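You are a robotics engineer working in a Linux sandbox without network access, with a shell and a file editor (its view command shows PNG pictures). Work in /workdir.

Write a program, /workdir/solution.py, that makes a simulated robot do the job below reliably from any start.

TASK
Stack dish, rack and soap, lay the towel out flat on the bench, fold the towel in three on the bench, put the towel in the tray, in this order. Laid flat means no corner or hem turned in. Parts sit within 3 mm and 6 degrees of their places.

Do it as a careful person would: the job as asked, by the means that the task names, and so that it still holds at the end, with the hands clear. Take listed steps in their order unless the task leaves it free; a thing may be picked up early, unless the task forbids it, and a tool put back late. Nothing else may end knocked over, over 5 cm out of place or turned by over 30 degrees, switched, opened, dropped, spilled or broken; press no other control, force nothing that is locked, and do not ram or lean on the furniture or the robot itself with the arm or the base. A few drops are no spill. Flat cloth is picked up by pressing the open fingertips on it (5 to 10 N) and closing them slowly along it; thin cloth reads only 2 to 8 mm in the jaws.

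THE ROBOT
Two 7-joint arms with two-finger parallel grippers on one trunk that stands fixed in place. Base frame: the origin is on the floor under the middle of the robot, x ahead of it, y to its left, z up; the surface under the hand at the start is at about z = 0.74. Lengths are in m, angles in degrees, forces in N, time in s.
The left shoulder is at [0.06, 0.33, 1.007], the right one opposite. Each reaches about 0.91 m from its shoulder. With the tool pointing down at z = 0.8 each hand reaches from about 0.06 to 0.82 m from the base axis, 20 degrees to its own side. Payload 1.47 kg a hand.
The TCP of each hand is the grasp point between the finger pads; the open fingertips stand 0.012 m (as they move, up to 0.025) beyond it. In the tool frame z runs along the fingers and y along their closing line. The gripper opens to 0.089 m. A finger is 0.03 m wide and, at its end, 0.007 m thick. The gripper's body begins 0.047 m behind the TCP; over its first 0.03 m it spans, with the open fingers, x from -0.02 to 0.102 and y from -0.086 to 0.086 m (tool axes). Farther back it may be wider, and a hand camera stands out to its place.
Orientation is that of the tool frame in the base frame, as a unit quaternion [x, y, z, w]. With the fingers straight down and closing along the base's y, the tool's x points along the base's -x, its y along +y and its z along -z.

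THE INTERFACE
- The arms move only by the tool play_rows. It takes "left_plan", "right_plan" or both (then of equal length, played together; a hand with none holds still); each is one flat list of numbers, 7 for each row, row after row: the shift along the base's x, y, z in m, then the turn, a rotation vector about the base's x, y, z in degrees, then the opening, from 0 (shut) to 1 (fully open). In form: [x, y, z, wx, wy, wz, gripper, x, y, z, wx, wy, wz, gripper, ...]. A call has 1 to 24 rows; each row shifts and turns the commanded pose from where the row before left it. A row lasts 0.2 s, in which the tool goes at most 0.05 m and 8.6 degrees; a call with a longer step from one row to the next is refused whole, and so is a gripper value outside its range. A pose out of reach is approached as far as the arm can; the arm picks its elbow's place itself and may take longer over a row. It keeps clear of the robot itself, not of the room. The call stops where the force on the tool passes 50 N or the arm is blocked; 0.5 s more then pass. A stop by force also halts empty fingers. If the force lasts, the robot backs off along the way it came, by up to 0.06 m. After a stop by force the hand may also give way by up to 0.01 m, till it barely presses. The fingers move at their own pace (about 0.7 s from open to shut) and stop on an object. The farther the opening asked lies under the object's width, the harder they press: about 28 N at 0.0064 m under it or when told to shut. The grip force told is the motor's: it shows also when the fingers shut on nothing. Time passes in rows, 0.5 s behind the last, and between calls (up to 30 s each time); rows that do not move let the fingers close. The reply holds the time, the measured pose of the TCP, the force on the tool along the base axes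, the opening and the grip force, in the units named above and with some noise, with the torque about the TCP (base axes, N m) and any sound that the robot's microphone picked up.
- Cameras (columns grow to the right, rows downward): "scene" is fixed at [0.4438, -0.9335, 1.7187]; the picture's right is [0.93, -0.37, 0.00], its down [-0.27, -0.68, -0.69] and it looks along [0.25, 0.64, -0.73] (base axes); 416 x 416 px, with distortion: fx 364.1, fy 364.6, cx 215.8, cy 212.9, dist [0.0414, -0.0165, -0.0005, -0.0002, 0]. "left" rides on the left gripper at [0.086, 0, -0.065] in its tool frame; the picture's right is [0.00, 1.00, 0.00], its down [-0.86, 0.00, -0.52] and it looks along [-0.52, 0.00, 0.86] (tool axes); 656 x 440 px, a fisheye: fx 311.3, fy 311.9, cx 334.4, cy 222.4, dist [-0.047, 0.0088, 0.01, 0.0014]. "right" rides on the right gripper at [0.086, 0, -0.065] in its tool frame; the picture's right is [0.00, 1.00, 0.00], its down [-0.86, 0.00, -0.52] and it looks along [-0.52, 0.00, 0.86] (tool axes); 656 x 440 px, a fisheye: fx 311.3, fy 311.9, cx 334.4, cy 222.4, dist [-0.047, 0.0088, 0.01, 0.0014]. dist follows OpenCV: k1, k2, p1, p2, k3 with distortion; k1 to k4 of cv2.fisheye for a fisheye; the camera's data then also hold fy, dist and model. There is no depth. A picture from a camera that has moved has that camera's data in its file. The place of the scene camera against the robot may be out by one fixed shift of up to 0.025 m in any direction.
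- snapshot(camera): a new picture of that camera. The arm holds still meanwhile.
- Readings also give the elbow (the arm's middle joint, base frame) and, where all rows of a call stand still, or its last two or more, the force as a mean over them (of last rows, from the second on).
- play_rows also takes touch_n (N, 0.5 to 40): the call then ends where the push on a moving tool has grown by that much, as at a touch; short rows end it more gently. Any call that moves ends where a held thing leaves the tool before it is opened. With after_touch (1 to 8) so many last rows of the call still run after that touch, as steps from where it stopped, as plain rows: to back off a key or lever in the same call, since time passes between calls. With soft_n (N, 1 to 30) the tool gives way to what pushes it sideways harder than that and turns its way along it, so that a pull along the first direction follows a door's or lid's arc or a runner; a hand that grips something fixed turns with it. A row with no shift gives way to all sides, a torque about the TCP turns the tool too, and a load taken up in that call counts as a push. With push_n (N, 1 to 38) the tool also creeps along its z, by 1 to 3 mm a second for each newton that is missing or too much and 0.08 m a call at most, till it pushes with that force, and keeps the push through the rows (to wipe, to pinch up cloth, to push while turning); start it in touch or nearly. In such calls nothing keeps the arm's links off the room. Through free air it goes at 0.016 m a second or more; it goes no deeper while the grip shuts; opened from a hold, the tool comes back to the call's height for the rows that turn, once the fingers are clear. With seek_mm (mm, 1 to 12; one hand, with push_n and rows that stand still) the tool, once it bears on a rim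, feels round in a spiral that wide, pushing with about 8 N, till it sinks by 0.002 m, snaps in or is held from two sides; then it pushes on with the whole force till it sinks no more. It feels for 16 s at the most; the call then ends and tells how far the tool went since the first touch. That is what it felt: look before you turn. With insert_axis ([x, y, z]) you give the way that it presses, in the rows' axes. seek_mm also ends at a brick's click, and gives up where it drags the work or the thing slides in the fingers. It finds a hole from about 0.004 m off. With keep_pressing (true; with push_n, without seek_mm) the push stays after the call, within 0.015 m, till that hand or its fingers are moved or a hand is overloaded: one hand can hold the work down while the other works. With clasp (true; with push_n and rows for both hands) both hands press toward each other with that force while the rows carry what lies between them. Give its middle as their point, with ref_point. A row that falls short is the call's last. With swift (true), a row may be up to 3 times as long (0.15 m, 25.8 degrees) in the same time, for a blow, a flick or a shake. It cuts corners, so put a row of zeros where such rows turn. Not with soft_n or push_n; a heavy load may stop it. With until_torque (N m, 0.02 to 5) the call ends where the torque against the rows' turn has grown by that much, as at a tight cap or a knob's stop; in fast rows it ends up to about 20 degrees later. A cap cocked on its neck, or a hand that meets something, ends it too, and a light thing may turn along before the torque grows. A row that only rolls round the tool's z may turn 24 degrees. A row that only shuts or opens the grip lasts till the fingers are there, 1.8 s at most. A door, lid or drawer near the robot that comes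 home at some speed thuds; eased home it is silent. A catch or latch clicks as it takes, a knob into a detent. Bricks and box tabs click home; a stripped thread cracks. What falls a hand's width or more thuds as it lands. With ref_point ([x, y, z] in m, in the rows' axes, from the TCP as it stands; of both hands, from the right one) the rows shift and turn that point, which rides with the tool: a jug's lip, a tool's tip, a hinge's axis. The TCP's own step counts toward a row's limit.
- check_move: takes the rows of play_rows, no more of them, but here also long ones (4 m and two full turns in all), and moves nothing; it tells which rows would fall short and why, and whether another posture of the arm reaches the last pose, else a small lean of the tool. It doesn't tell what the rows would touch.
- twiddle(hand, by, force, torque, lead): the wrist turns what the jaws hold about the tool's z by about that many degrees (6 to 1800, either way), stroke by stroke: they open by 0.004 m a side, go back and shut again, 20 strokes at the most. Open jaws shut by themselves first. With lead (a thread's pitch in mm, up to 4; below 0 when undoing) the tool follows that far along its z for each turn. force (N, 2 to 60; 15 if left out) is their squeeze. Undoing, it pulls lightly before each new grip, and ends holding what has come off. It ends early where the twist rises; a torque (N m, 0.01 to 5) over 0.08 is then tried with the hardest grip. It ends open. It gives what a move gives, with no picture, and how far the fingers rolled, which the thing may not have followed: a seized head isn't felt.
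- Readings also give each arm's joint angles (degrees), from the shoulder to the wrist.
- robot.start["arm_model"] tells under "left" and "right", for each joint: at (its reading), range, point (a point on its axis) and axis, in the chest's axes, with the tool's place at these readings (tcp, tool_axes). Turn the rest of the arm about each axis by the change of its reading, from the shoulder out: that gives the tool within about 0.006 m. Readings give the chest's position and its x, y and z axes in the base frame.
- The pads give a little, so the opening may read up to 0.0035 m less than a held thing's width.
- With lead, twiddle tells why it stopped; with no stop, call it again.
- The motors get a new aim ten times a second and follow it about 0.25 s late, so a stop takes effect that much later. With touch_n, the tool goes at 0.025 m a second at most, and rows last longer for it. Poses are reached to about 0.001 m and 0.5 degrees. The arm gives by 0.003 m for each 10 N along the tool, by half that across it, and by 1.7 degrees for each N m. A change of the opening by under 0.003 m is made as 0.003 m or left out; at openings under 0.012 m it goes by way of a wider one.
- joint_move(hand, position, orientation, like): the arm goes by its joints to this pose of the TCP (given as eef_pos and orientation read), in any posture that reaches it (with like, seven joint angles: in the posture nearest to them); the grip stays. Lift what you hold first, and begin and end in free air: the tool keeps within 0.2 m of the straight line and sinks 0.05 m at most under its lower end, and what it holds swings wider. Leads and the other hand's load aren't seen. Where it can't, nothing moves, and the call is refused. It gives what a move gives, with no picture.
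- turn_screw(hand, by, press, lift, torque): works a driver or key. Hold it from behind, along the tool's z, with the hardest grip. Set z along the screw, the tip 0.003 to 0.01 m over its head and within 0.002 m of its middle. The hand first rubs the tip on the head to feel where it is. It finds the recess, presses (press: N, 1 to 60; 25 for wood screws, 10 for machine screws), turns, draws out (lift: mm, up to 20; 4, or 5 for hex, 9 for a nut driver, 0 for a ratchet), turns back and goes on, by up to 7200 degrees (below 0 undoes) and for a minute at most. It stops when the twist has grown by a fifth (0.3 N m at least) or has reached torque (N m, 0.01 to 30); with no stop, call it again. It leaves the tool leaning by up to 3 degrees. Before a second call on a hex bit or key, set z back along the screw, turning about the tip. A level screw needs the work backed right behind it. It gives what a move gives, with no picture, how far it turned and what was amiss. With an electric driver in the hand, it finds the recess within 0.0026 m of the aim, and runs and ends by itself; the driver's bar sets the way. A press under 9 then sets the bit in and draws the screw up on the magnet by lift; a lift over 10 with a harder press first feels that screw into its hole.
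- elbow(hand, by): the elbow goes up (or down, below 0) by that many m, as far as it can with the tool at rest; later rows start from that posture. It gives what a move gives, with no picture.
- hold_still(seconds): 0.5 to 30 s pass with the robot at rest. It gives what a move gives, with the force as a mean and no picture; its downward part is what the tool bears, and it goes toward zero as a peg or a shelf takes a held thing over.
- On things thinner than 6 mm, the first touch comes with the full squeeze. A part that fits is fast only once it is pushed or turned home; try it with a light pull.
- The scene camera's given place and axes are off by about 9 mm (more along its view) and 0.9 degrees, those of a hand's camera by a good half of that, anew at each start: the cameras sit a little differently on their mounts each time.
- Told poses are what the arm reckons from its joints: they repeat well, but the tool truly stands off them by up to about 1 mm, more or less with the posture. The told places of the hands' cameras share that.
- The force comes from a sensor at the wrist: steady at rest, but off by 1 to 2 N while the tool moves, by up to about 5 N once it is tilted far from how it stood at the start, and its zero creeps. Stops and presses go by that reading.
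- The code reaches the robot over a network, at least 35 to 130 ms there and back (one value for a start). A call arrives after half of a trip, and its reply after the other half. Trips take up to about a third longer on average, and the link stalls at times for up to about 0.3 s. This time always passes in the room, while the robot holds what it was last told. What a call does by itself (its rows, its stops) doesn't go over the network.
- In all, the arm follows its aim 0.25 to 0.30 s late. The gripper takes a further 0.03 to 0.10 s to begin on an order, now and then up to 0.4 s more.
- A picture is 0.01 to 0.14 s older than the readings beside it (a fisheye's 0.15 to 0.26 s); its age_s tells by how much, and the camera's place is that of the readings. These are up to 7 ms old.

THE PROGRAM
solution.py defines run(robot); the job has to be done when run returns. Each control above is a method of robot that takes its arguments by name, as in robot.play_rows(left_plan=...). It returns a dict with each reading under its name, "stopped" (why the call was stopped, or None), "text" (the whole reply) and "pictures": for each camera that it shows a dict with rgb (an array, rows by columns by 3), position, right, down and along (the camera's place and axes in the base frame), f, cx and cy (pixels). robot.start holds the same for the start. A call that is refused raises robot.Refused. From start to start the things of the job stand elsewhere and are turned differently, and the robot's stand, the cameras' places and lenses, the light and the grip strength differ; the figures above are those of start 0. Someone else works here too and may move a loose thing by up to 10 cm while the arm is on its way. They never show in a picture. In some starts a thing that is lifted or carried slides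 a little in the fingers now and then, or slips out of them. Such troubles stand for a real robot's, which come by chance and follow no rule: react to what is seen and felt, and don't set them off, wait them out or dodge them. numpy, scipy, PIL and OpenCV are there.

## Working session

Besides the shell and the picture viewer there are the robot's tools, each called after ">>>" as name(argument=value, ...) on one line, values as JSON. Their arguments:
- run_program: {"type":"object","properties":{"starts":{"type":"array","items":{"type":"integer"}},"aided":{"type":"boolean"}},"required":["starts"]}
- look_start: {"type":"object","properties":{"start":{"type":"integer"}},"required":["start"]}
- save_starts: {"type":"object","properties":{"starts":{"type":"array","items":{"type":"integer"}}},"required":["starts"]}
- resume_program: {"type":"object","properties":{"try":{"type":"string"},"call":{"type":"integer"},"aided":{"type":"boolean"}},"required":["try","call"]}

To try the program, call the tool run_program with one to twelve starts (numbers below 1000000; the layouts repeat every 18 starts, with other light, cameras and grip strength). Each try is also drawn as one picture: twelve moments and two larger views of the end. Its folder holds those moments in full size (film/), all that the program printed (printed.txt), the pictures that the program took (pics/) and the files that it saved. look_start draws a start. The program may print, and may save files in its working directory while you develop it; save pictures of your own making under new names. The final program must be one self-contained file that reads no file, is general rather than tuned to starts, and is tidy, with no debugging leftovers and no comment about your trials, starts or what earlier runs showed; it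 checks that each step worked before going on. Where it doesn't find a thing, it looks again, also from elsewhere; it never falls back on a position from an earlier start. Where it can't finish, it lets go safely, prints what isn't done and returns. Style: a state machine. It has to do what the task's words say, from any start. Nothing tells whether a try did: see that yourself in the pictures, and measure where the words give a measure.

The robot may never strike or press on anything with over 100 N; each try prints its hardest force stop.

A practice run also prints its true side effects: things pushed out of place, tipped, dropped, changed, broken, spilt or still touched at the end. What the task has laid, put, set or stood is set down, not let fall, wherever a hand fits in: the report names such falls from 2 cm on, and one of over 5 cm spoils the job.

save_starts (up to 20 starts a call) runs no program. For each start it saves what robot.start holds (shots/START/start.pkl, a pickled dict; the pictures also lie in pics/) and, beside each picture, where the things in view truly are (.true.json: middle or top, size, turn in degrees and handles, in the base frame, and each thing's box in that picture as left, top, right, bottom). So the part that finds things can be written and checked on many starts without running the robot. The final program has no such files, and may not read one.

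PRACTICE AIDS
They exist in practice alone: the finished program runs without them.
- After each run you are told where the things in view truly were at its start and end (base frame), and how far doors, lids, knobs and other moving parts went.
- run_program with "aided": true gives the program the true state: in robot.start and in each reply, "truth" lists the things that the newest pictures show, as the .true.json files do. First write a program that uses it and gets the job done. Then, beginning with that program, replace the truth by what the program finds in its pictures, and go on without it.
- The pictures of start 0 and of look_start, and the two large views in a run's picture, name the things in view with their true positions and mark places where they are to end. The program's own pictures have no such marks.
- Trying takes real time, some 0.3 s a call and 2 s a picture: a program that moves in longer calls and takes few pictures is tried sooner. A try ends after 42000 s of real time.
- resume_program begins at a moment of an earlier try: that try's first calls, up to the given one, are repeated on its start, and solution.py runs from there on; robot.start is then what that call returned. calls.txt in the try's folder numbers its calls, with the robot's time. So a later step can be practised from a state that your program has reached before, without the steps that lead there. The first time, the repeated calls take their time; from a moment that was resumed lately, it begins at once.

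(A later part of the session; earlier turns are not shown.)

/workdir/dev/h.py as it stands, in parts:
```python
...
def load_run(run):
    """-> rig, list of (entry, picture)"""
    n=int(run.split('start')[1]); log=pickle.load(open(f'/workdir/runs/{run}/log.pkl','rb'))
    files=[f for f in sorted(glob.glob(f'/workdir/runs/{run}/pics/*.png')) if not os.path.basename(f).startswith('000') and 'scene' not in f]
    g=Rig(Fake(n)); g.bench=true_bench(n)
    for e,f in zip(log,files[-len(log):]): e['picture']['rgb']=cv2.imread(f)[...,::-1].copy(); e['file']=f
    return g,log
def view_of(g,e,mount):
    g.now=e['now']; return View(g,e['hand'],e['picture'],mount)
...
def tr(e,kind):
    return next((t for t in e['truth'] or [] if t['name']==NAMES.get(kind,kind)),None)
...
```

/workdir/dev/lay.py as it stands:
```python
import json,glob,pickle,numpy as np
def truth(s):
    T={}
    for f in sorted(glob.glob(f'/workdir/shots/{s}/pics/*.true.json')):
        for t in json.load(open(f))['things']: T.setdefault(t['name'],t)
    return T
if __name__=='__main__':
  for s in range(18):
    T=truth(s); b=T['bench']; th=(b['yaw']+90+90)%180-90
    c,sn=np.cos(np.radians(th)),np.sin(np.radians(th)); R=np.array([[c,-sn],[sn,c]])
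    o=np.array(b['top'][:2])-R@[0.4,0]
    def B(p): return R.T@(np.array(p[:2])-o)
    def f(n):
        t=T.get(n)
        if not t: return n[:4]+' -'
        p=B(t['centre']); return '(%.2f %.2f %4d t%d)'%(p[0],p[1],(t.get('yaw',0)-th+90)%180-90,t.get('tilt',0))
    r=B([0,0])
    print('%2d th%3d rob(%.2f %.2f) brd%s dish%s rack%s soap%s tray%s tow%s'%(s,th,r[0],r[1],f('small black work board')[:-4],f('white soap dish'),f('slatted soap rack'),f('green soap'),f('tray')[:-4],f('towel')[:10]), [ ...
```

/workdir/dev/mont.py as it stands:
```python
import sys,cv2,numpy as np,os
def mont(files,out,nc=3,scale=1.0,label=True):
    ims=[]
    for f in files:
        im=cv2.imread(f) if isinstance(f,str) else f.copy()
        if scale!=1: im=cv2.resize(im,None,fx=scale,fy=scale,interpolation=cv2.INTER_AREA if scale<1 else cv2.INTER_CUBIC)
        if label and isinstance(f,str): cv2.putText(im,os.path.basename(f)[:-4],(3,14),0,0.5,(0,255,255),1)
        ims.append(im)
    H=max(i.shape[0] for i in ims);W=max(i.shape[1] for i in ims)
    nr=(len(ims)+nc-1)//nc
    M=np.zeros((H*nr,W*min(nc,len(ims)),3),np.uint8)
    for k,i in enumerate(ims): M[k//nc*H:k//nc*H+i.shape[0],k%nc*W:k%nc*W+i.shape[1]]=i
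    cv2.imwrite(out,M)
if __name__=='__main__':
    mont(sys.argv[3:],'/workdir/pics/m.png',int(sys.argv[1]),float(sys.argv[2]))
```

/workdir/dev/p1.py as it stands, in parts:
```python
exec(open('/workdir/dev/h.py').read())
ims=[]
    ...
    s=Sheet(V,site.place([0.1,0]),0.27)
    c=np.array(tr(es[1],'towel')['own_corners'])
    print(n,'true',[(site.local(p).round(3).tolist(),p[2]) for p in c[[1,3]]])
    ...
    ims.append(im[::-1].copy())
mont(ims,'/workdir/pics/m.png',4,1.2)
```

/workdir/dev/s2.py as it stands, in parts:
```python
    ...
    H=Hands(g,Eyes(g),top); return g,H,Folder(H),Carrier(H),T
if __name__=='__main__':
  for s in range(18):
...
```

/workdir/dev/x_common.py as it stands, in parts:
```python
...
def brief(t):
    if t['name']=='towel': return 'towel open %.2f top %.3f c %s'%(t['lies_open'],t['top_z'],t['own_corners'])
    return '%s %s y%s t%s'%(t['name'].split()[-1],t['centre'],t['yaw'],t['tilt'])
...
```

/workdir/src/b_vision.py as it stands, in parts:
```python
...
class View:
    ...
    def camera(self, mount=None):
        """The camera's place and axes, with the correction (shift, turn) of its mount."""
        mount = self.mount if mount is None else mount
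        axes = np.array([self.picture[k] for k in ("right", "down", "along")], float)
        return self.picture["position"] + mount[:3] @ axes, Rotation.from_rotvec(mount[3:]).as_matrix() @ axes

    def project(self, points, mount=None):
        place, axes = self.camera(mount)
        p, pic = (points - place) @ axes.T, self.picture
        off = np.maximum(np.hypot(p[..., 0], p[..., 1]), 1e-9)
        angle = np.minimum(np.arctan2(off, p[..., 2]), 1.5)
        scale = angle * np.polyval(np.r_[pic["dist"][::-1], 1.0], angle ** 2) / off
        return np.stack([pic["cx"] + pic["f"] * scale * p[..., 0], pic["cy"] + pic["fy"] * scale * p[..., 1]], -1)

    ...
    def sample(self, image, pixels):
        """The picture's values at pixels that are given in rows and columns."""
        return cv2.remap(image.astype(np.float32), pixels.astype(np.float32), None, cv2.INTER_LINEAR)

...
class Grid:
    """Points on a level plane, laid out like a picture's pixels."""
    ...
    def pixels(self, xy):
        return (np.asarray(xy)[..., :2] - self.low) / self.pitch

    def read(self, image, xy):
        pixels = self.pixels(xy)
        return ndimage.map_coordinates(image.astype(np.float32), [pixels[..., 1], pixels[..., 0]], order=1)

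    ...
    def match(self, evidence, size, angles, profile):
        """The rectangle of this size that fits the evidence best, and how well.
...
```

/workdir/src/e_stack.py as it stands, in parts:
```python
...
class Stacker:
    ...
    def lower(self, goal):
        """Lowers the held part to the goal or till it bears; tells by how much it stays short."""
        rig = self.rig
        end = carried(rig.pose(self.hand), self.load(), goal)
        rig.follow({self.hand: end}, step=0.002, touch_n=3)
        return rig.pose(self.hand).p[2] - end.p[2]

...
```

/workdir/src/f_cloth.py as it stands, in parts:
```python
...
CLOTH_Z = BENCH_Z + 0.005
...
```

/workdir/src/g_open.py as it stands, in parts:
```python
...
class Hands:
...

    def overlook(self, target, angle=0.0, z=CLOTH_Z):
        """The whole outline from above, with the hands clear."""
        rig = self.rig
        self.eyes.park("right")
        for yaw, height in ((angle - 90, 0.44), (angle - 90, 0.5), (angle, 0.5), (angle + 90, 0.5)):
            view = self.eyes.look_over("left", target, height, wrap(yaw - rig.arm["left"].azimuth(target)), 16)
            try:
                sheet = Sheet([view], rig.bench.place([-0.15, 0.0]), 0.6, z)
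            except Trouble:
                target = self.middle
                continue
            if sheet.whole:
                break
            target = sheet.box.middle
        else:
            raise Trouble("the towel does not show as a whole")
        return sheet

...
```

```bash
cd /workdir; cat > dev/rep.py <<'E'
import sys,glob,re
run=sys.argv[1]
for d in sorted(glob.glob(f'/workdir/runs/{run}_start*'),key=lambda d:int(d.split('start')[1])):
    if len(sys.argv)>2 and d.split('start')[1] not in sys.argv[2:]: continue
    out=[]; t=0; op={}
    for l in open(d+'/debug.txt'):
        l=l.strip(); w=l.split()
        m=re.match(r'# (\d+) \S+ t([\d.]+) (\w) .* op ([\d.]+)',l)
        if m: t=float(m[2]); op[m[3]]=float(m[4])
        if l.startswith('DROP'): out.append('d%.2f'%float(w[1]))
        elif 'TROUBLE' in l and not (out and out[-1].endswith(l.split('TROUBLE')[1]+']')): out.append('[%s:%s]'%(w[1],l.split('TROUBLE')[1]))
        elif l.startswith('< pinch'): out.append('p' if 'True' in l else 'MISS'); out[-1]+='%d/%d'%tuple(round(1000*op.get(h,0)) if op.get(h,1)<0.03 else 0 for h in 'lr')
        elif l.startswith('< spread'): out.append('sp'+w[2][:5])
        elif l.startswith('STATE'): out.append('\n    <%s@%d>'%(w[1],t) if w[1] in('assess','check_first_fold','check_packet','check_tray','survey','check_stack') else w[1])
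        elif l.startswith('RESULT'): out.append('{%s}'%re.sub(r'\s+',' ',re.sub(r'(0\.\d{3})\d',r'\1',l[7:])).replace('0.','.'))
        elif l.startswith('> ') and w[1] in('take_heap','take_hem','fold','take','lay','take_peak'): out.append(w[1].replace('take_',''))
        elif 'Error' in l or 'REFUSED' in l or 'stopped' in l.lower(): out.append('!!'+l[:150])
    print(d.split('start')[1],' '.join(out),'t%d'%t)
E
python3 dev/rep.py 022
cat > dev/top.py <<'E'
"""top.py RUN [starts] : rectified overlook pictures"""
exec(open('/workdir/dev/h.py').read())
def rect(g,e,half=0.27,pitch=0.002,mid=None):
    v=view_of(g,e,e['mount']); t=tr(e,'towel'); mid=(t['centre'] if t else v.camera()[0]) if mid is None else mid
    G=Grid(mid,half,CLOTH_Z,pitch); im=v.sample(v.rgb,v.project(G.points))[...,::-1]; im=np.clip(im*150/np.median(im[...,2]),0,255).astype(np.uint8).copy()
    if t:
        for p in t['own_corners']: cv2.circle(im,tuple(G.pixels(p).astype(int)),2,(0,255,0) if p[2]<0.747 else (255,0,0),-1)
    return np.ascontiguousarray(np.rot90(im[::-1]))
if __name__=='__main__':
    run=sys.argv[1]; ims=[]
    for d in sorted(glob.glob(f'/workdir/runs/{run}_start*'),key=lambda d:int(d.split('start')[1])):
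        n=d.split('start')[1]
        if len(sys.argv)>2 and n not in sys.argv[2:]: continue
        g,log=load_run(os.path.basename(d))
        for k,e in list(enumerate(log))[1:]:
            if e['tag']=='overlook':
                im=rect(g,e); t=tr(e,'towel'); cv2.putText(im,'%s[%d] %s'%(n,k,t['lies_open'] if t else ''),(3,14),0,0.5,(0,255,255),1); ims.append(im)
    mont(ims,'/workdir/pics/m.png',min(7,len(ims)),1)
E
python3 dev/top.py 022
```

```text
0 {pass0 [.159 .250] fill .691 miss [.046 .010 .023 .064 ]} heap p0/9 d0.34 p8/8 d0.45 p8/7 peak p5/6 !!# 64 play_20 t143.7 l [0.4737, 0.082, 1.1952] F [-0.2, -2.6, -0.1] T [-0.05, 0.02, -0.08] op 0.0049 22.6 q 39 7 -10 70 1 102 74 touch_n=3 stopped in r !!# 64 play_20 t143.7 r [0.4744, -0.1151, 1.1954] F [0.3, 2.8, -0.5] T [0.02, -0.04, -0.08] op 0.0065 18.4 q 4 4 25 74 -1 101 73 touch_n=3 stopped in ro sp0.196 {pass1 [.394 .3 ] fill .840 miss [.044 .039 .022 .008]} heap [take_tip: the left arm has no room at a pose] {pass2 [.394 .3 ] fill .839 miss [.044 .039 .022 .008]} heap [take_tip: the left arm has no room at a pose] {pass3 [.394 .3 ] fill .840 miss [.044 .039 .022 .008]} t170
1 {pass0 [.167 .239] fill .646 miss [.034 .006 .074 .045]} heap p0/11 d0.35 p5/10 d0.51 p5/6 peak p5/6 !!# 61 play_16 t135.5 l [0.4093, 0.1305, 1.1951] F [-0.3, -2.4, -0.4] T [-0.06, -0.04, -0.11] op 0.0051 27.6 q 12 -10 14 89 2 100 72 touch_n=3 stopped i !!# 61 play_16 t135.5 r [0.4091, -0.0713, 1.1958] F [-0.2, 2.0, -0.3] T [0.15, -0.07, -0.07] op 0.0047 26.9 q -4 -4 37 82 3 100 79 touch_n=3 stopped in  sp0.201 {pass1 [.394 .29 ] fill .856 miss [.016 .022 .026 .032]} heap p0/6 d0.45 p6/6 peak p8/6 !!# 111 play_18 t246.6 l [0.4085, 0.1229, 1.1949] F [-0.1, -1.9, -0.5] T [-0.04, -0.01, -0.08] op 0.0051 24.5 q 37 -8 -5 88 -1 100 76 touch_n=3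 stopped  !!# 111 play_18 t246.6 r [0.4095, -0.0634, 1.1954] F [-0.1, 1.7, -0.6] T [0.08, -0.05, -0.05] op 0.0055 17.5 q 0 -2 35 81 1 100 81 touch_n=3 stopped in  sp0.186 {pass2 [.398 .286] fill .794 miss [.045 .035 .018 .013]} t267
2 {pass0 [.157 .250] fill .678 miss [.049 .018 .026 .060]} heap p0/8 d0.37 p5/8 d0.52 MISS5/0 p5/6 peak p5/6 !!# 70 play_16 t162.4 l [0.4955, 0.1748, 1.1949] F [0.0, -2.7, -0.2] T [-0.01, -0.03, -0.08] op 0.0048 27.8 q 14 2 4 75 0 101 64 touch_n=3 stopped in ro !!# 70 play_16 t162.4 r [0.4953, -0.0351, 1.1945] F [-0.1, 2.8, -0.2] T [0.01, -0.04, -0.07] op 0.0048 27.6 q 13 17 30 58 -9 104 84 touch_n=3 stopped in sp0.209 {pass1 [.403 .287] fill .757 miss [.019 .016 .010 .059]} hem p7/4 {pass2 [.406 .309 ] fill .933 miss [.013 .007 .009 .012]} fold hem [take_hem: the hem has been moved] t232
3 {pass0 [.166 .227] fill .698 miss [.022 .009 .067 .045]} heap p11/0 d0.36 [take_tip: no tip of the towel shows] {pass1 [.144 .323] fill .635 miss [.096 .015 .041 .034]} heap p0/8 d0.42 p9/7 peak [take_peak: no corner trails clearly] {pass2 [.191 .325] fill .608 miss [.070 .007 .034 .083]} heap !!# 72 play_5 t171.6 l [0.6022, 0.5242, 0.7697] F [-0.2, 0.3, 3.0] T [-0.13, 0.11, -0.01] op 0.0759 1.5 q -5 36 -15 101 13 43 89 touch_n=4 stopped in ro p8/0 d0.37 p8/11 d0.36 p9/11 d0.44 p9/8 !!# 125 play_12 t296.4 l [0.566, 0.2626, 1.1221] F [1.6, -2.1, 0.1] T [-0.03, 0.05, -0.08] op 0.0092 23.1 q -13 -2 8 100 30 75 -81 touch_n=3 stopped in  !!# 125 play_12 t296.4 r [0.7053, -0.1423, 1.1242] F [-0.3, 1.8, 0.2] T [0.04, 0.16, 0.02] op 0.0073 18.7 q 11 31 0 53 15 79 80 touch_n=3 stopped in row peak [take_peak: no corner trails clearly] {pass3 [.153 .393] fill .673 miss [.066 .027 .093 .016]} t319
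4 {pass0 [.160 .252] fill .686 miss [.051 .011 .022 .066]} heap p0/9 d0.36 p11/9 d0.52 p5/6 peak p5/6 !!# 67 play_17 t150.0 l [0.4465, 0.0309, 1.1951] F [-0.2, -2.4, 0.1] T [-0.05, -0.02, -0.08] op 0.0048 27.7 q 46 8 -10 68 1 102 81 touch_n=3 stopped in  !!# 67 play_17 t150.0 r [0.4455, -0.1842, 1.1951] F [0.6, 2.0, -1.0] T [0.13, 0.06, -0.05] op 0.0056 17.3 q 4 -8 14 87 2 100 63 touch_n=3 stopped in row sp0.215 {pass1 [.411 .300] fill .800 miss [.081 .027 .004 .019]} heap p0/6 d0.44 p5/6 peak p5/6 !!# 121 play_17 t263.0 l [0.446, 0.0241, 1.1954] F [-0.5, -2.4, 0.4] T [-0.06, -0.09, -0.01] op 0.0053 18.5 q 47 9 -11 67 2 103 82 touch_n=3 stopped in  !!# 121 play_17 t263.0 r [0.4473, -0.1769, 1.1958] F [-0.1, 2.5, -1.3] T [0.04, -0.04, -0.09] op 0.006 16.5 q 7 -7 12 86 1 100 65 touch_n=3 stopped in r sp0.200 {pass2 [.392 .293] fill .842 miss [.072 .013 .005 .010]} t283
5 {pass0 [.239 .211] fill .713 miss [.013 .009 .093 .043]} heap p0/8 d0.39 p7/7 d0.46 p6/9 peak p5/9 !!# 65 play_18 t139.6 l [0.3963, 0.0898, 1.1958] F [-0.1, -2.8, -0.2] T [0.0, 0.0, -0.02] op 0.0043 28.2 q 9 -7 22 86 2 100 78 touch_n=3 stopped in row  !!# 65 play_18 t139.6 r [0.3961, -0.1262, 1.195] F [-0.1, 2.9, -0.1] T [0.0, -0.05, -0.11] op 0.0067 23.9 q 22 -11 7 91 1 100 74 touch_n=3 stopped in ro sp0.216 {pass1 [.378 .201] fill .649 miss [.030 .01 .131 .063]} heap !!# 85 play_13 t178.3 r [0.6739, -0.1198, 0.7636] F [0.2, 0.1, 0.4] op 0.0455 0.2 q 16 48 3 79 -3 52 80 push_n=7.0 stopped in row 7 (right hand): the he p0/5 d0.50 p6/5 peak p5/5 !!# 120 play_18 t255.1 l [0.3954, 0.0929, 1.1962] F [-0.1, -2.1, -0.1] T [-0.07, -0.01, -0.05] op 0.0052 18.5 q 21 -8 12 87 1 100 78 touch_n=3 stopped i !!# 120 play_18 t255.1 r [0.3956, -0.1294, 1.1945] F [0.2, 2.0, 0.0] T [0.08, -0.01, -0.1] op 0.0049 27.7 q 18 -12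 9 91 2 99 74 touch_n=3 stopped in row sp0.222 {pass2 [.388 .293] fill .864 miss [.036 .042 .008 .010]} t276
6 {pass0 [.155 .251] fill .665 miss [.044 .016 .018 .066]} heap p9/0 d0.34 p8/7 d0.49 p6/6 peak p6/5 !!# 65 play_17 t133.7 l [0.4359, 0.0234, 1.1966] F [-0.1, -2.4, -0.1] T [-0.06, -0.05, 0.04] op 0.0059 13.7 q -9 14 61 68 -12 104 92 touch_n=3 stopped i !!# 65 play_17 t133.7 r [0.4355, -0.1796, 1.1951] F [-0.1, 1.3, -0.5] T [0.2, -0.01, 0.07] op 0.0053 21.1 q 6 -9 13 89 2 100 64 touch_n=3 stopped in row sp0.202 {pass1 [.412 .251] fill .749 miss [.009 .015 .004 .085]} heap p0/6 d0.44 p8/6 peak p8/6 !!# 119 play_15 t251.9 l [0.4359, 0.0234, 1.1948] F [-0.3, -2.9, 0.1] T [-0.03, -0.05, 0.01] op 0.0056 16.1 q -11 14 63 69 -12 103 92 touch_n=3 stopped  !!# 119 play_15 t251.9 r [0.4358, -0.1801, 1.1947] F [-0.3, 1.9, -0.4] T [0.16, -0.02, 0.06] op 0.0056 15.7 q 7 -9 12 89 2 100 64 touch_n=3 stopped in r sp0.203 {pass2 [.396 .247] fill .770 miss [.012 .004 .011 .058]} t272
7 {pass0 [.171 .220] fill .679 miss [.014 .005 .090 .030]} heap p0/9 d0.37 p6/9 d0.47 p5/8 !!# 48 play_9 t104.7 l [0.4981, 0.1204, 1.1215] F [0.4, -2.7, 0.0] T [0.04, 0.0, -0.04] op 0.0053 20.8 q 28 -6 -14 104 28 75 97 touch_n=3 stopped in row !!# 48 play_9 t104.7 r [0.4989, -0.3106, 1.1215] F [0.1, 2.1, -0.4] T [-0.06, 0.05, -0.07] op 0.0081 22.5 q 0 -5 -12 101 28 90 76 touch_n=3 stopped in r peak p6/8 !!# 66 play_21 t143.7 l [0.4298, 0.0512, 1.1956] F [0.0, -2.1, 0.0] T [-0.01, 0.02, -0.04] op 0.0059 12.3 q 45 3 -9 75 0 101 81 touch_n=3 stopped in row !!# 66 play_21 t143.7 r [0.4286, -0.1697, 1.1944] F [0.1, 1.8, -0.6] T [0.02, -0.03, -0.11] op 0.0081 22.2 q 6 -10 14 89 2 100 65 touch_n=3 stopped in r sp0.220 {pass1 [.386 .300] fill .867 miss [.045 .042 .008 .007 ]} heap p0/9 d0.46 p6/9 !!# 101 play_12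 t224.0 l [0.4972, 0.1214, 1.1212] F [0.0, -3.0, -0.2] T [0.05, -0.01, -0.05] op 0.0056 19.3 q 23 -6 -10 105 28 75 97 touch_n=3 stopped i !!# 101 play_12 t224.0 r [0.4986, -0.3122, 1.1212] F [-0.1, 2.6, -0.4] T [0.03, -0.06, 0.05] op 0.0092 26.9 q 0 -5 -13 100 28 91 76 touch_n=3 stopped in peak p6/9 !!# 123 play_16 t268.7 l [0.4295, 0.0513, 1.1954] F [0.3, -2.0, 0.2] T [-0.09, 0.04, -0.02] op 0.0059 9.9 q 46 2 -9 75 0 101 81 touch_n=3 stopped in row !!# 123 play_16 t268.7 r [0.4285, -0.1706, 1.1952] F [-0.3, 1.9, -0.5] T [0.14, -0.08, -0.1] op 0.0092 27.0 q 7 -10 13 89 2 100 66 touch_n=3 stopped in  sp0.221 {pass2 [.391 .287] fill .793 miss [.087 .046 .014 .010]} t293
9 {pass0 [.171 .212 ] fill .669 miss [.028 .005 .090 .021]} heap p0/11 d0.29 p5/10 d0.45 p5/6 peak p5/5 !!# 65 play_18 t139.0 l [0.4493, 0.0855, 1.1948] F [0.0, -1.5, -0.2] T [-0.02, -0.02, 0.08] op 0.0053 19.6 q 4 2 28 76 0 101 78 touch_n=3 stopped in row !!# 65 play_18 t139.0 r [0.45, -0.1224, 1.1946] F [-0.1, 1.1, -0.4] T [0.1, 0.01, 0.03] op 0.0036 27.8 q 7 -2 19 81 0 100 72 touch_n=3 stopped in row 9  sp0.207 {pass1 [.398 .264] fill .791 miss [.012 .008 .006 .066]} heap p0/6 d0.45 p8/5 peak p8/8 !!# 119 play_14 t265.0 l [0.4506, 0.0853, 1.1954] F [0.6, -2.8, -0.4] T [-0.03, 0.09, -0.01] op 0.0079 4.2 q 2 2 31 76 -1 101 78 touch_n=3 stopped in ro !!# 119 play_14 t265.0 r [0.4502, -0.122, 1.1952] F [0.0, 1.6, -0.6] T [0.2, -0.02, 0.09] op 0.0053 24.8 q 13 -1 14 81 0 100 72 touch_n=3 stopped in row sp0.207 {pass2 [.394 .254] fill .784 miss [.017 .004 .005 .054]} t287
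12 {pass0 [.162 .244] fill .648 miss [.032 .005 .078 .041]} heap p0/9 d0.36 p5/9 d0.44 p5/6 peak p5/6 !!# 62 play_16 t145.5 l [0.4133, 0.0936, 1.1955] F [-0.5, -2.0, -0.3] T [-0.06, -0.04, -0.08] op 0.0053 16.7 q 20 -5 12 84 1 100 72 touch_n=3 stopped in !!# 62 play_16 t145.5 r [0.3953, -0.1081, 1.195] F [0.1, 1.9, -0.6] T [0.1, -0.05, -0.04] op 0.0056 20.3 q 10 -10 20 89 3 100 80 touch_n=3 stopped in ro sp0.202 {pass1 [.399 .297] fill .755 miss [.044 .004 .049 .008 ]} hem p8/5 {pass2 [.398 .305] fill .942 miss [.013 .006 .005 .011]} fold hem [take_hem: the hem has been moved] t216
15 {pass0 [.158 .243 ] fill .692 miss [.037 .016 .024 .065]} heap !!# 10 play_5 t23.7 r [0.4558, -0.1576, 0.772] F [-0.2, 0.3, 0.4] T [-0.06, -0.05, -0.01] op 0.0749 0.1 q 31 13 -7 137 3 29 93 touch_n=4 stopped in row  p0/9 d0.41 p6/9 d0.41 p6/8 d0.46 p13/8 !!# 65 play_11 t143.9 l [0.5063, 0.1228, 1.1208] F [0.3, -2.5, -0.3] T [0.01, 0.04, -0.01] op 0.0076 11.3 q 19 -4 -7 103 29 76 96 touch_n=3 stopped in r !!# 65 play_11 t143.9 r [0.5054, -0.3125, 1.1221] F [0.0, 3.0, -0.4] T [-0.08, -0.03, -0.05] op 0.008 19.3 q 10 -4 -22 99 27 90 76 touch_n=3 stopped in  peak !!# 77 play_5 t161.2 r [0.384, -0.0225, 0.7679] F [-0.1, 0.8, 2.7] T [-0.15, 0.08, -0.03] op 0.0756 0.7 q 27 17 15 133 -9 30 60 touch_n=4 stopped in row p8/5 !!# 81 play_18 t175.2 l [0.4558, 0.0101, 1.1947] F [-0.2, -2.7, 0.4] T [0.0, 0.0, 0.09] op 0.0076 11.0 q 26 14 16 61 -4 104 81 touch_n=3 stopped in row  !!# 81 play_18 t175.2 r [0.4388, -0.1889, 1.1951] F [0.2, 2.6, -0.6] T [-0.08, -0.02, 0.04] op 0.0047 27.8 q 12 -9 6 88 1 100 69 touch_n=3 stopped in ro sp0.199 {pass1 [.269 .323] fill .654 miss [.005 .092 .008 .068]} heap p0/13 d0.49 p6/8 peak p6/5 !!# 136 play_17 t292.0 l [0.4563, 0.0093, 1.1951] F [-0.1, -2.2, -0.5] T [-0.08, 0.01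, 0.06] op 0.0055 19.3 q 26 14 16 61 -4 104 81 touch_n=3 stopped in !!# 136 play_17 t292.0 r [0.4397, -0.1883, 1.1953] F [0.1, 2.7, -0.3] T [-0.02, -0.02, 0.06] op 0.0047 28.2 q 1 -9 16 89 3 100 67 touch_n=3 stopped in r sp0.197 {pass2 [.410 .251] fill .700 miss [.010 .015 .004 .074]} t315
16 {pass0 [.158 .235] fill .678 miss [.046 .014 .029 .059]} heap p0/8 d0.36 p5/8 d0.45 p5/8 peak p6/7 !!# 63 play_18 t146.8 l [0.4271, 0.1241, 1.1951] F [-0.2, -2.0, -0.3] T [-0.07, 0.0, -0.09] op 0.006 19.7 q 35 -6 -5 85 0 100 74 touch_n=3 stopped in ro !!# 63 play_18 t146.8 r [0.4268, -0.0699, 1.1954] F [0.5, 2.1, -0.4] T [0.08, 0.03, -0.07] op 0.0072 16.5 q 5 0 29 78 0 101 80 touch_n=3 stopped in row  sp0.193 {pass1 [.390 .259] fill .828 miss [.055 .008 .031 .008]} heap p0/7 d0.48 p5/7 peak p5/7 !!# 112 play_16 t254.4 l [0.4267, 0.1291, 1.1953] F [0.1, -1.9, -0.1] T [-0.08, 0.01, -0.07] op 0.0052 19.1 q 8 -6 17 86 2 100 71 touch_n=3 stopped in r !!# 112 play_16 t254.4 r [0.427, -0.0752, 1.194] F [-0.1, 2.2, -0.5] T [0.05, -0.04, -0.06] op 0.0068 20.9 q 4 -1 30 80 0 100 79 touch_n=3 stopped in ro sp0.204 {pass2 [.383 .271] fill .836 miss [.071 .011 .004 .008]} t278
```

View /workdir/pics/m.png

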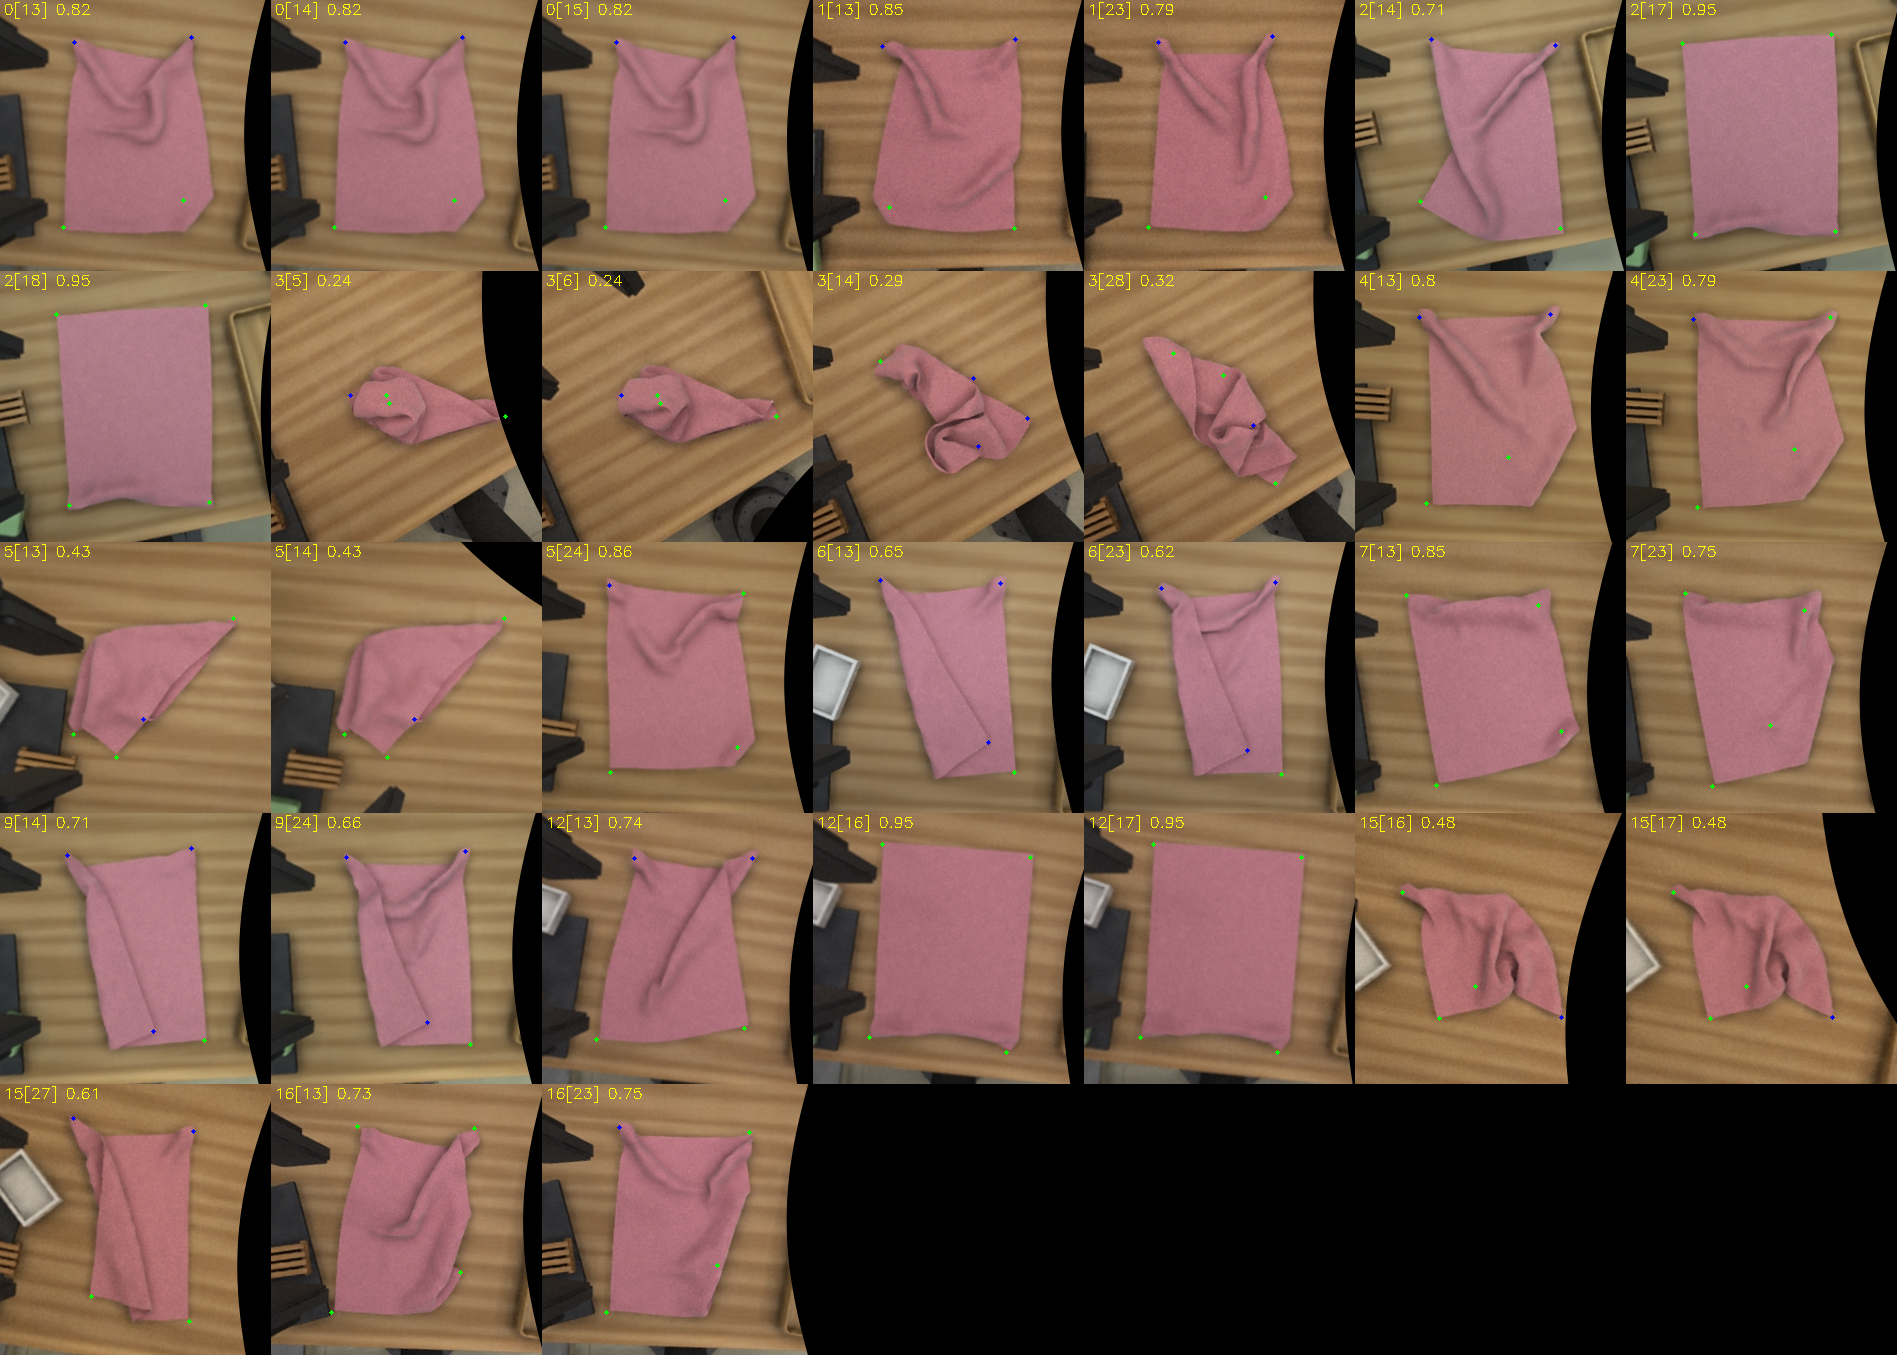

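```bash
cd /workdir; sed -i "s/or 'stopped' in l.lower(): out/or ('stopped' in l.lower() and 'touch_n' not in l): out/" dev/rep.py; cat > dev/p2.py <<'E'
__name__='x'; exec(open('/workdir/dev/top.py').read())
ims=[]
for n,k in ((2,17),(12,16)):
    g,log=load_run(f'022_start{n}')
    ims.append(rect(g,log[k],0.23,0.001))
    for e in log[k+2:]: ims.append(e['picture']['rgb'][...,::-1].copy())
    print(len(log))
mont(ims,'/workdir/pics/m.png',3,1)
E
python3 dev/p2.py; grep -A32 "^> take_hem" runs/022_start12/debug.txt | cut -c1-170 | head -34
```

```text
20
20
> take_hem patch[ 0.3528 -0.0003] a6.3 [0.     0.2898] -1
# 72 joint t170.1 l [0.3593, 0.1209, 0.8403] F [-0.5, 0.5, -0.1] op 0.0598 0.1 q 33 -7 1 148 0 38 -48 
# 73 play_3 t171.3 l [0.3593, 0.1207, 0.8414] F [0.2, 0.0, -0.2] op 0.0889 0.1 q 33 -7 1 148 0 39 -49 
# 74 joint t174.5 r [0.3857, -0.1174, 0.8407] F [-0.2, 0.3, -0.2] op 0.0605 0.0 q 28 -3 5 143 0 39 116 
# 75 play_3 t175.8 r [0.3864, -0.1169, 0.8405] F [0.0, -0.1, -0.1] op 0.0886 0.0 q 28 -3 4 143 1 39 115 
# 76 LOOK left [14] towel open 0.74 top 0.773 c [[0.702, -0.152, 0.762], [0.701, 0.083, 0.773], [0.338, 0.159, 0.743], [0.362, -0.137, 0.743]]
# 77 LOOK right [15] towel open 0.74 top 0.773 c [[0.702, -0.152, 0.762], [0.701, 0.083, 0.773], [0.338, 0.159, 0.743], [0.362, -0.137, 0.743]]
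> pinch {left:pose[0.3595 0.121  0.7706] y-84 l[ 0. -0.], right:pose[ 0.3859 -0.1173  0.7706] y-84 l[-0.  0.]} 0.0500 [0.0248 0.0028]
# 78 play_4 t177.6 l [0.3596, 0.1219, 0.795] F [-0.1, -0.1, -0.1] op 0.05 0.0 q 33 0 1 150 0 30 -48 
# 78 play_4 t177.6 r [0.3857, -0.1174, 0.7958] F [-0.4, 0.3, 0.0] op 0.0504 0.1 q 28 3 5 145 0 30 117 
# 79 play_6 t179.5 l [0.3598, 0.121, 0.7702] F [0.0, -0.3, -0.1] T [0.03, -0.01, -0.01] op 0.05 0.0 q 33 4 1 150 0 24 -48 touch_n=4 
# 79 play_6 t179.5 r [0.3853, -0.1173, 0.7702] F [-0.2, -0.2, -0.1] T [0.03, -0.02, 0.02] op 0.0504 0.0 q 28 7 4 146 -1 26 118 touch_n=4 
# 80 play_13 t182.7 l [0.3855, 0.1216, 0.7686] F [-2.1, -0.9, 6.7] op 0.0077 7.6 q 31 7 0 146 0 25 -51 push_n=7.0 
# 80 play_13 t182.7 r [0.4109, -0.1138, 0.7683] F [-2.7, -0.4, 8.7] op 0.0049 28.2 q 27 11 4 141 -1 27 116 push_n=7.0 
# 81 play_3 t184.0 l [0.3849, 0.1229, 0.786] F [0.0, -0.8, -0.3] op 0.0077 7.0 q 31 4 1 146 0 28 -51 
# 81 play_3 t184.0 r [0.41, -0.1151, 0.7845] F [-0.2, 0.7, -0.5] op 0.0046 27.9 q 27 8 4 141 -1 30 116 
< pinch True
> lay_back
# 82 play_13 t187.3 l [0.5844, 0.0996, 1.0508] F [-0.3, -1.4, -0.3] op 0.0066 5.5 q 25 7 -2 98 0 60 -71 
# 82 play_13 t187.3 r [0.5636, -0.1443, 1.0521] F [0.4, 1.0, -0.6] op 0.0046 27.5 q 20 -1 0 109 -1 56 115 
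# 83 play_12 t190.3 l [0.7312, 0.0895, 1.1758] F [-0.3, -1.6, -0.1] op 0.0063 4.0 q 22 15 -2 85 0 31 -75 
# 83 play_12 t190.3 r [0.7101, -0.1604, 1.1761] F [1.0, 1.3, -0.3] op 0.0046 27.5 q 17 6 -2 99 0 24 109 
# 84 play_22 t195.4 l [0.3604, 0.1172, 0.7725] F [1.0, -0.4, 2.1] op 0.0063 4.2 q 29 4 5 150 -1 25 -58 
# 84 play_22 t195.4 r [0.3395, -0.1212, 0.771] F [0.6, 0.5, 0.8] op 0.0046 28.2 q 27 1 8 154 0 23 132 
> let_go (left, right) 0.0500 [-0.0249  0.0022]
# 85 play_4 t196.9 l [0.3356, 0.1195, 0.7719] F [0.2, 0.1, -0.1] op 0.05 0.0 q 30 1 7 154 0 24 -56 
# 85 play_4 t196.9 r [0.3142, -0.1199, 0.771] F [0.1, 0.0, -0.2] op 0.05 0.2 q 29 -1 10 157 0 23 134 
# 86 play_4 t198.4 l [0.3351, 0.1194, 0.8515] F [-0.1, 0.1, -0.2] op 0.05 0.0 q 34 -13 2 151 0 41 -58 
# 86 play_4 t198.4 r [0.314, -0.1195, 0.8506] F [-0.2, -0.3, -0.5] op 0.05 0.0 q 32 -16 7 154 2 41 132 
> overlook [ 0.5041 -0.0157] -5.0000
# 87 play_1 t199.3 r [0.3148, -0.1191, 0.8908] F [-0.1, 0.4, 0.1] op 0.05 0.1 q 32 -21 7 151 3 49 132 
# 88 joint t202.8 r [0.3977, -0.366, 1.05] F [0.3, 0.0, -0.3] op 0.05 0.0 q -5 -27 0 129 0 78 0 
# 89 play_1 t203.6 l [0.3354, 0.1196, 0.8701] F [0.2, -0.2, 0.2] op 0.05 0.0 q 34 -15 2 150 1 45 -58 
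--
```

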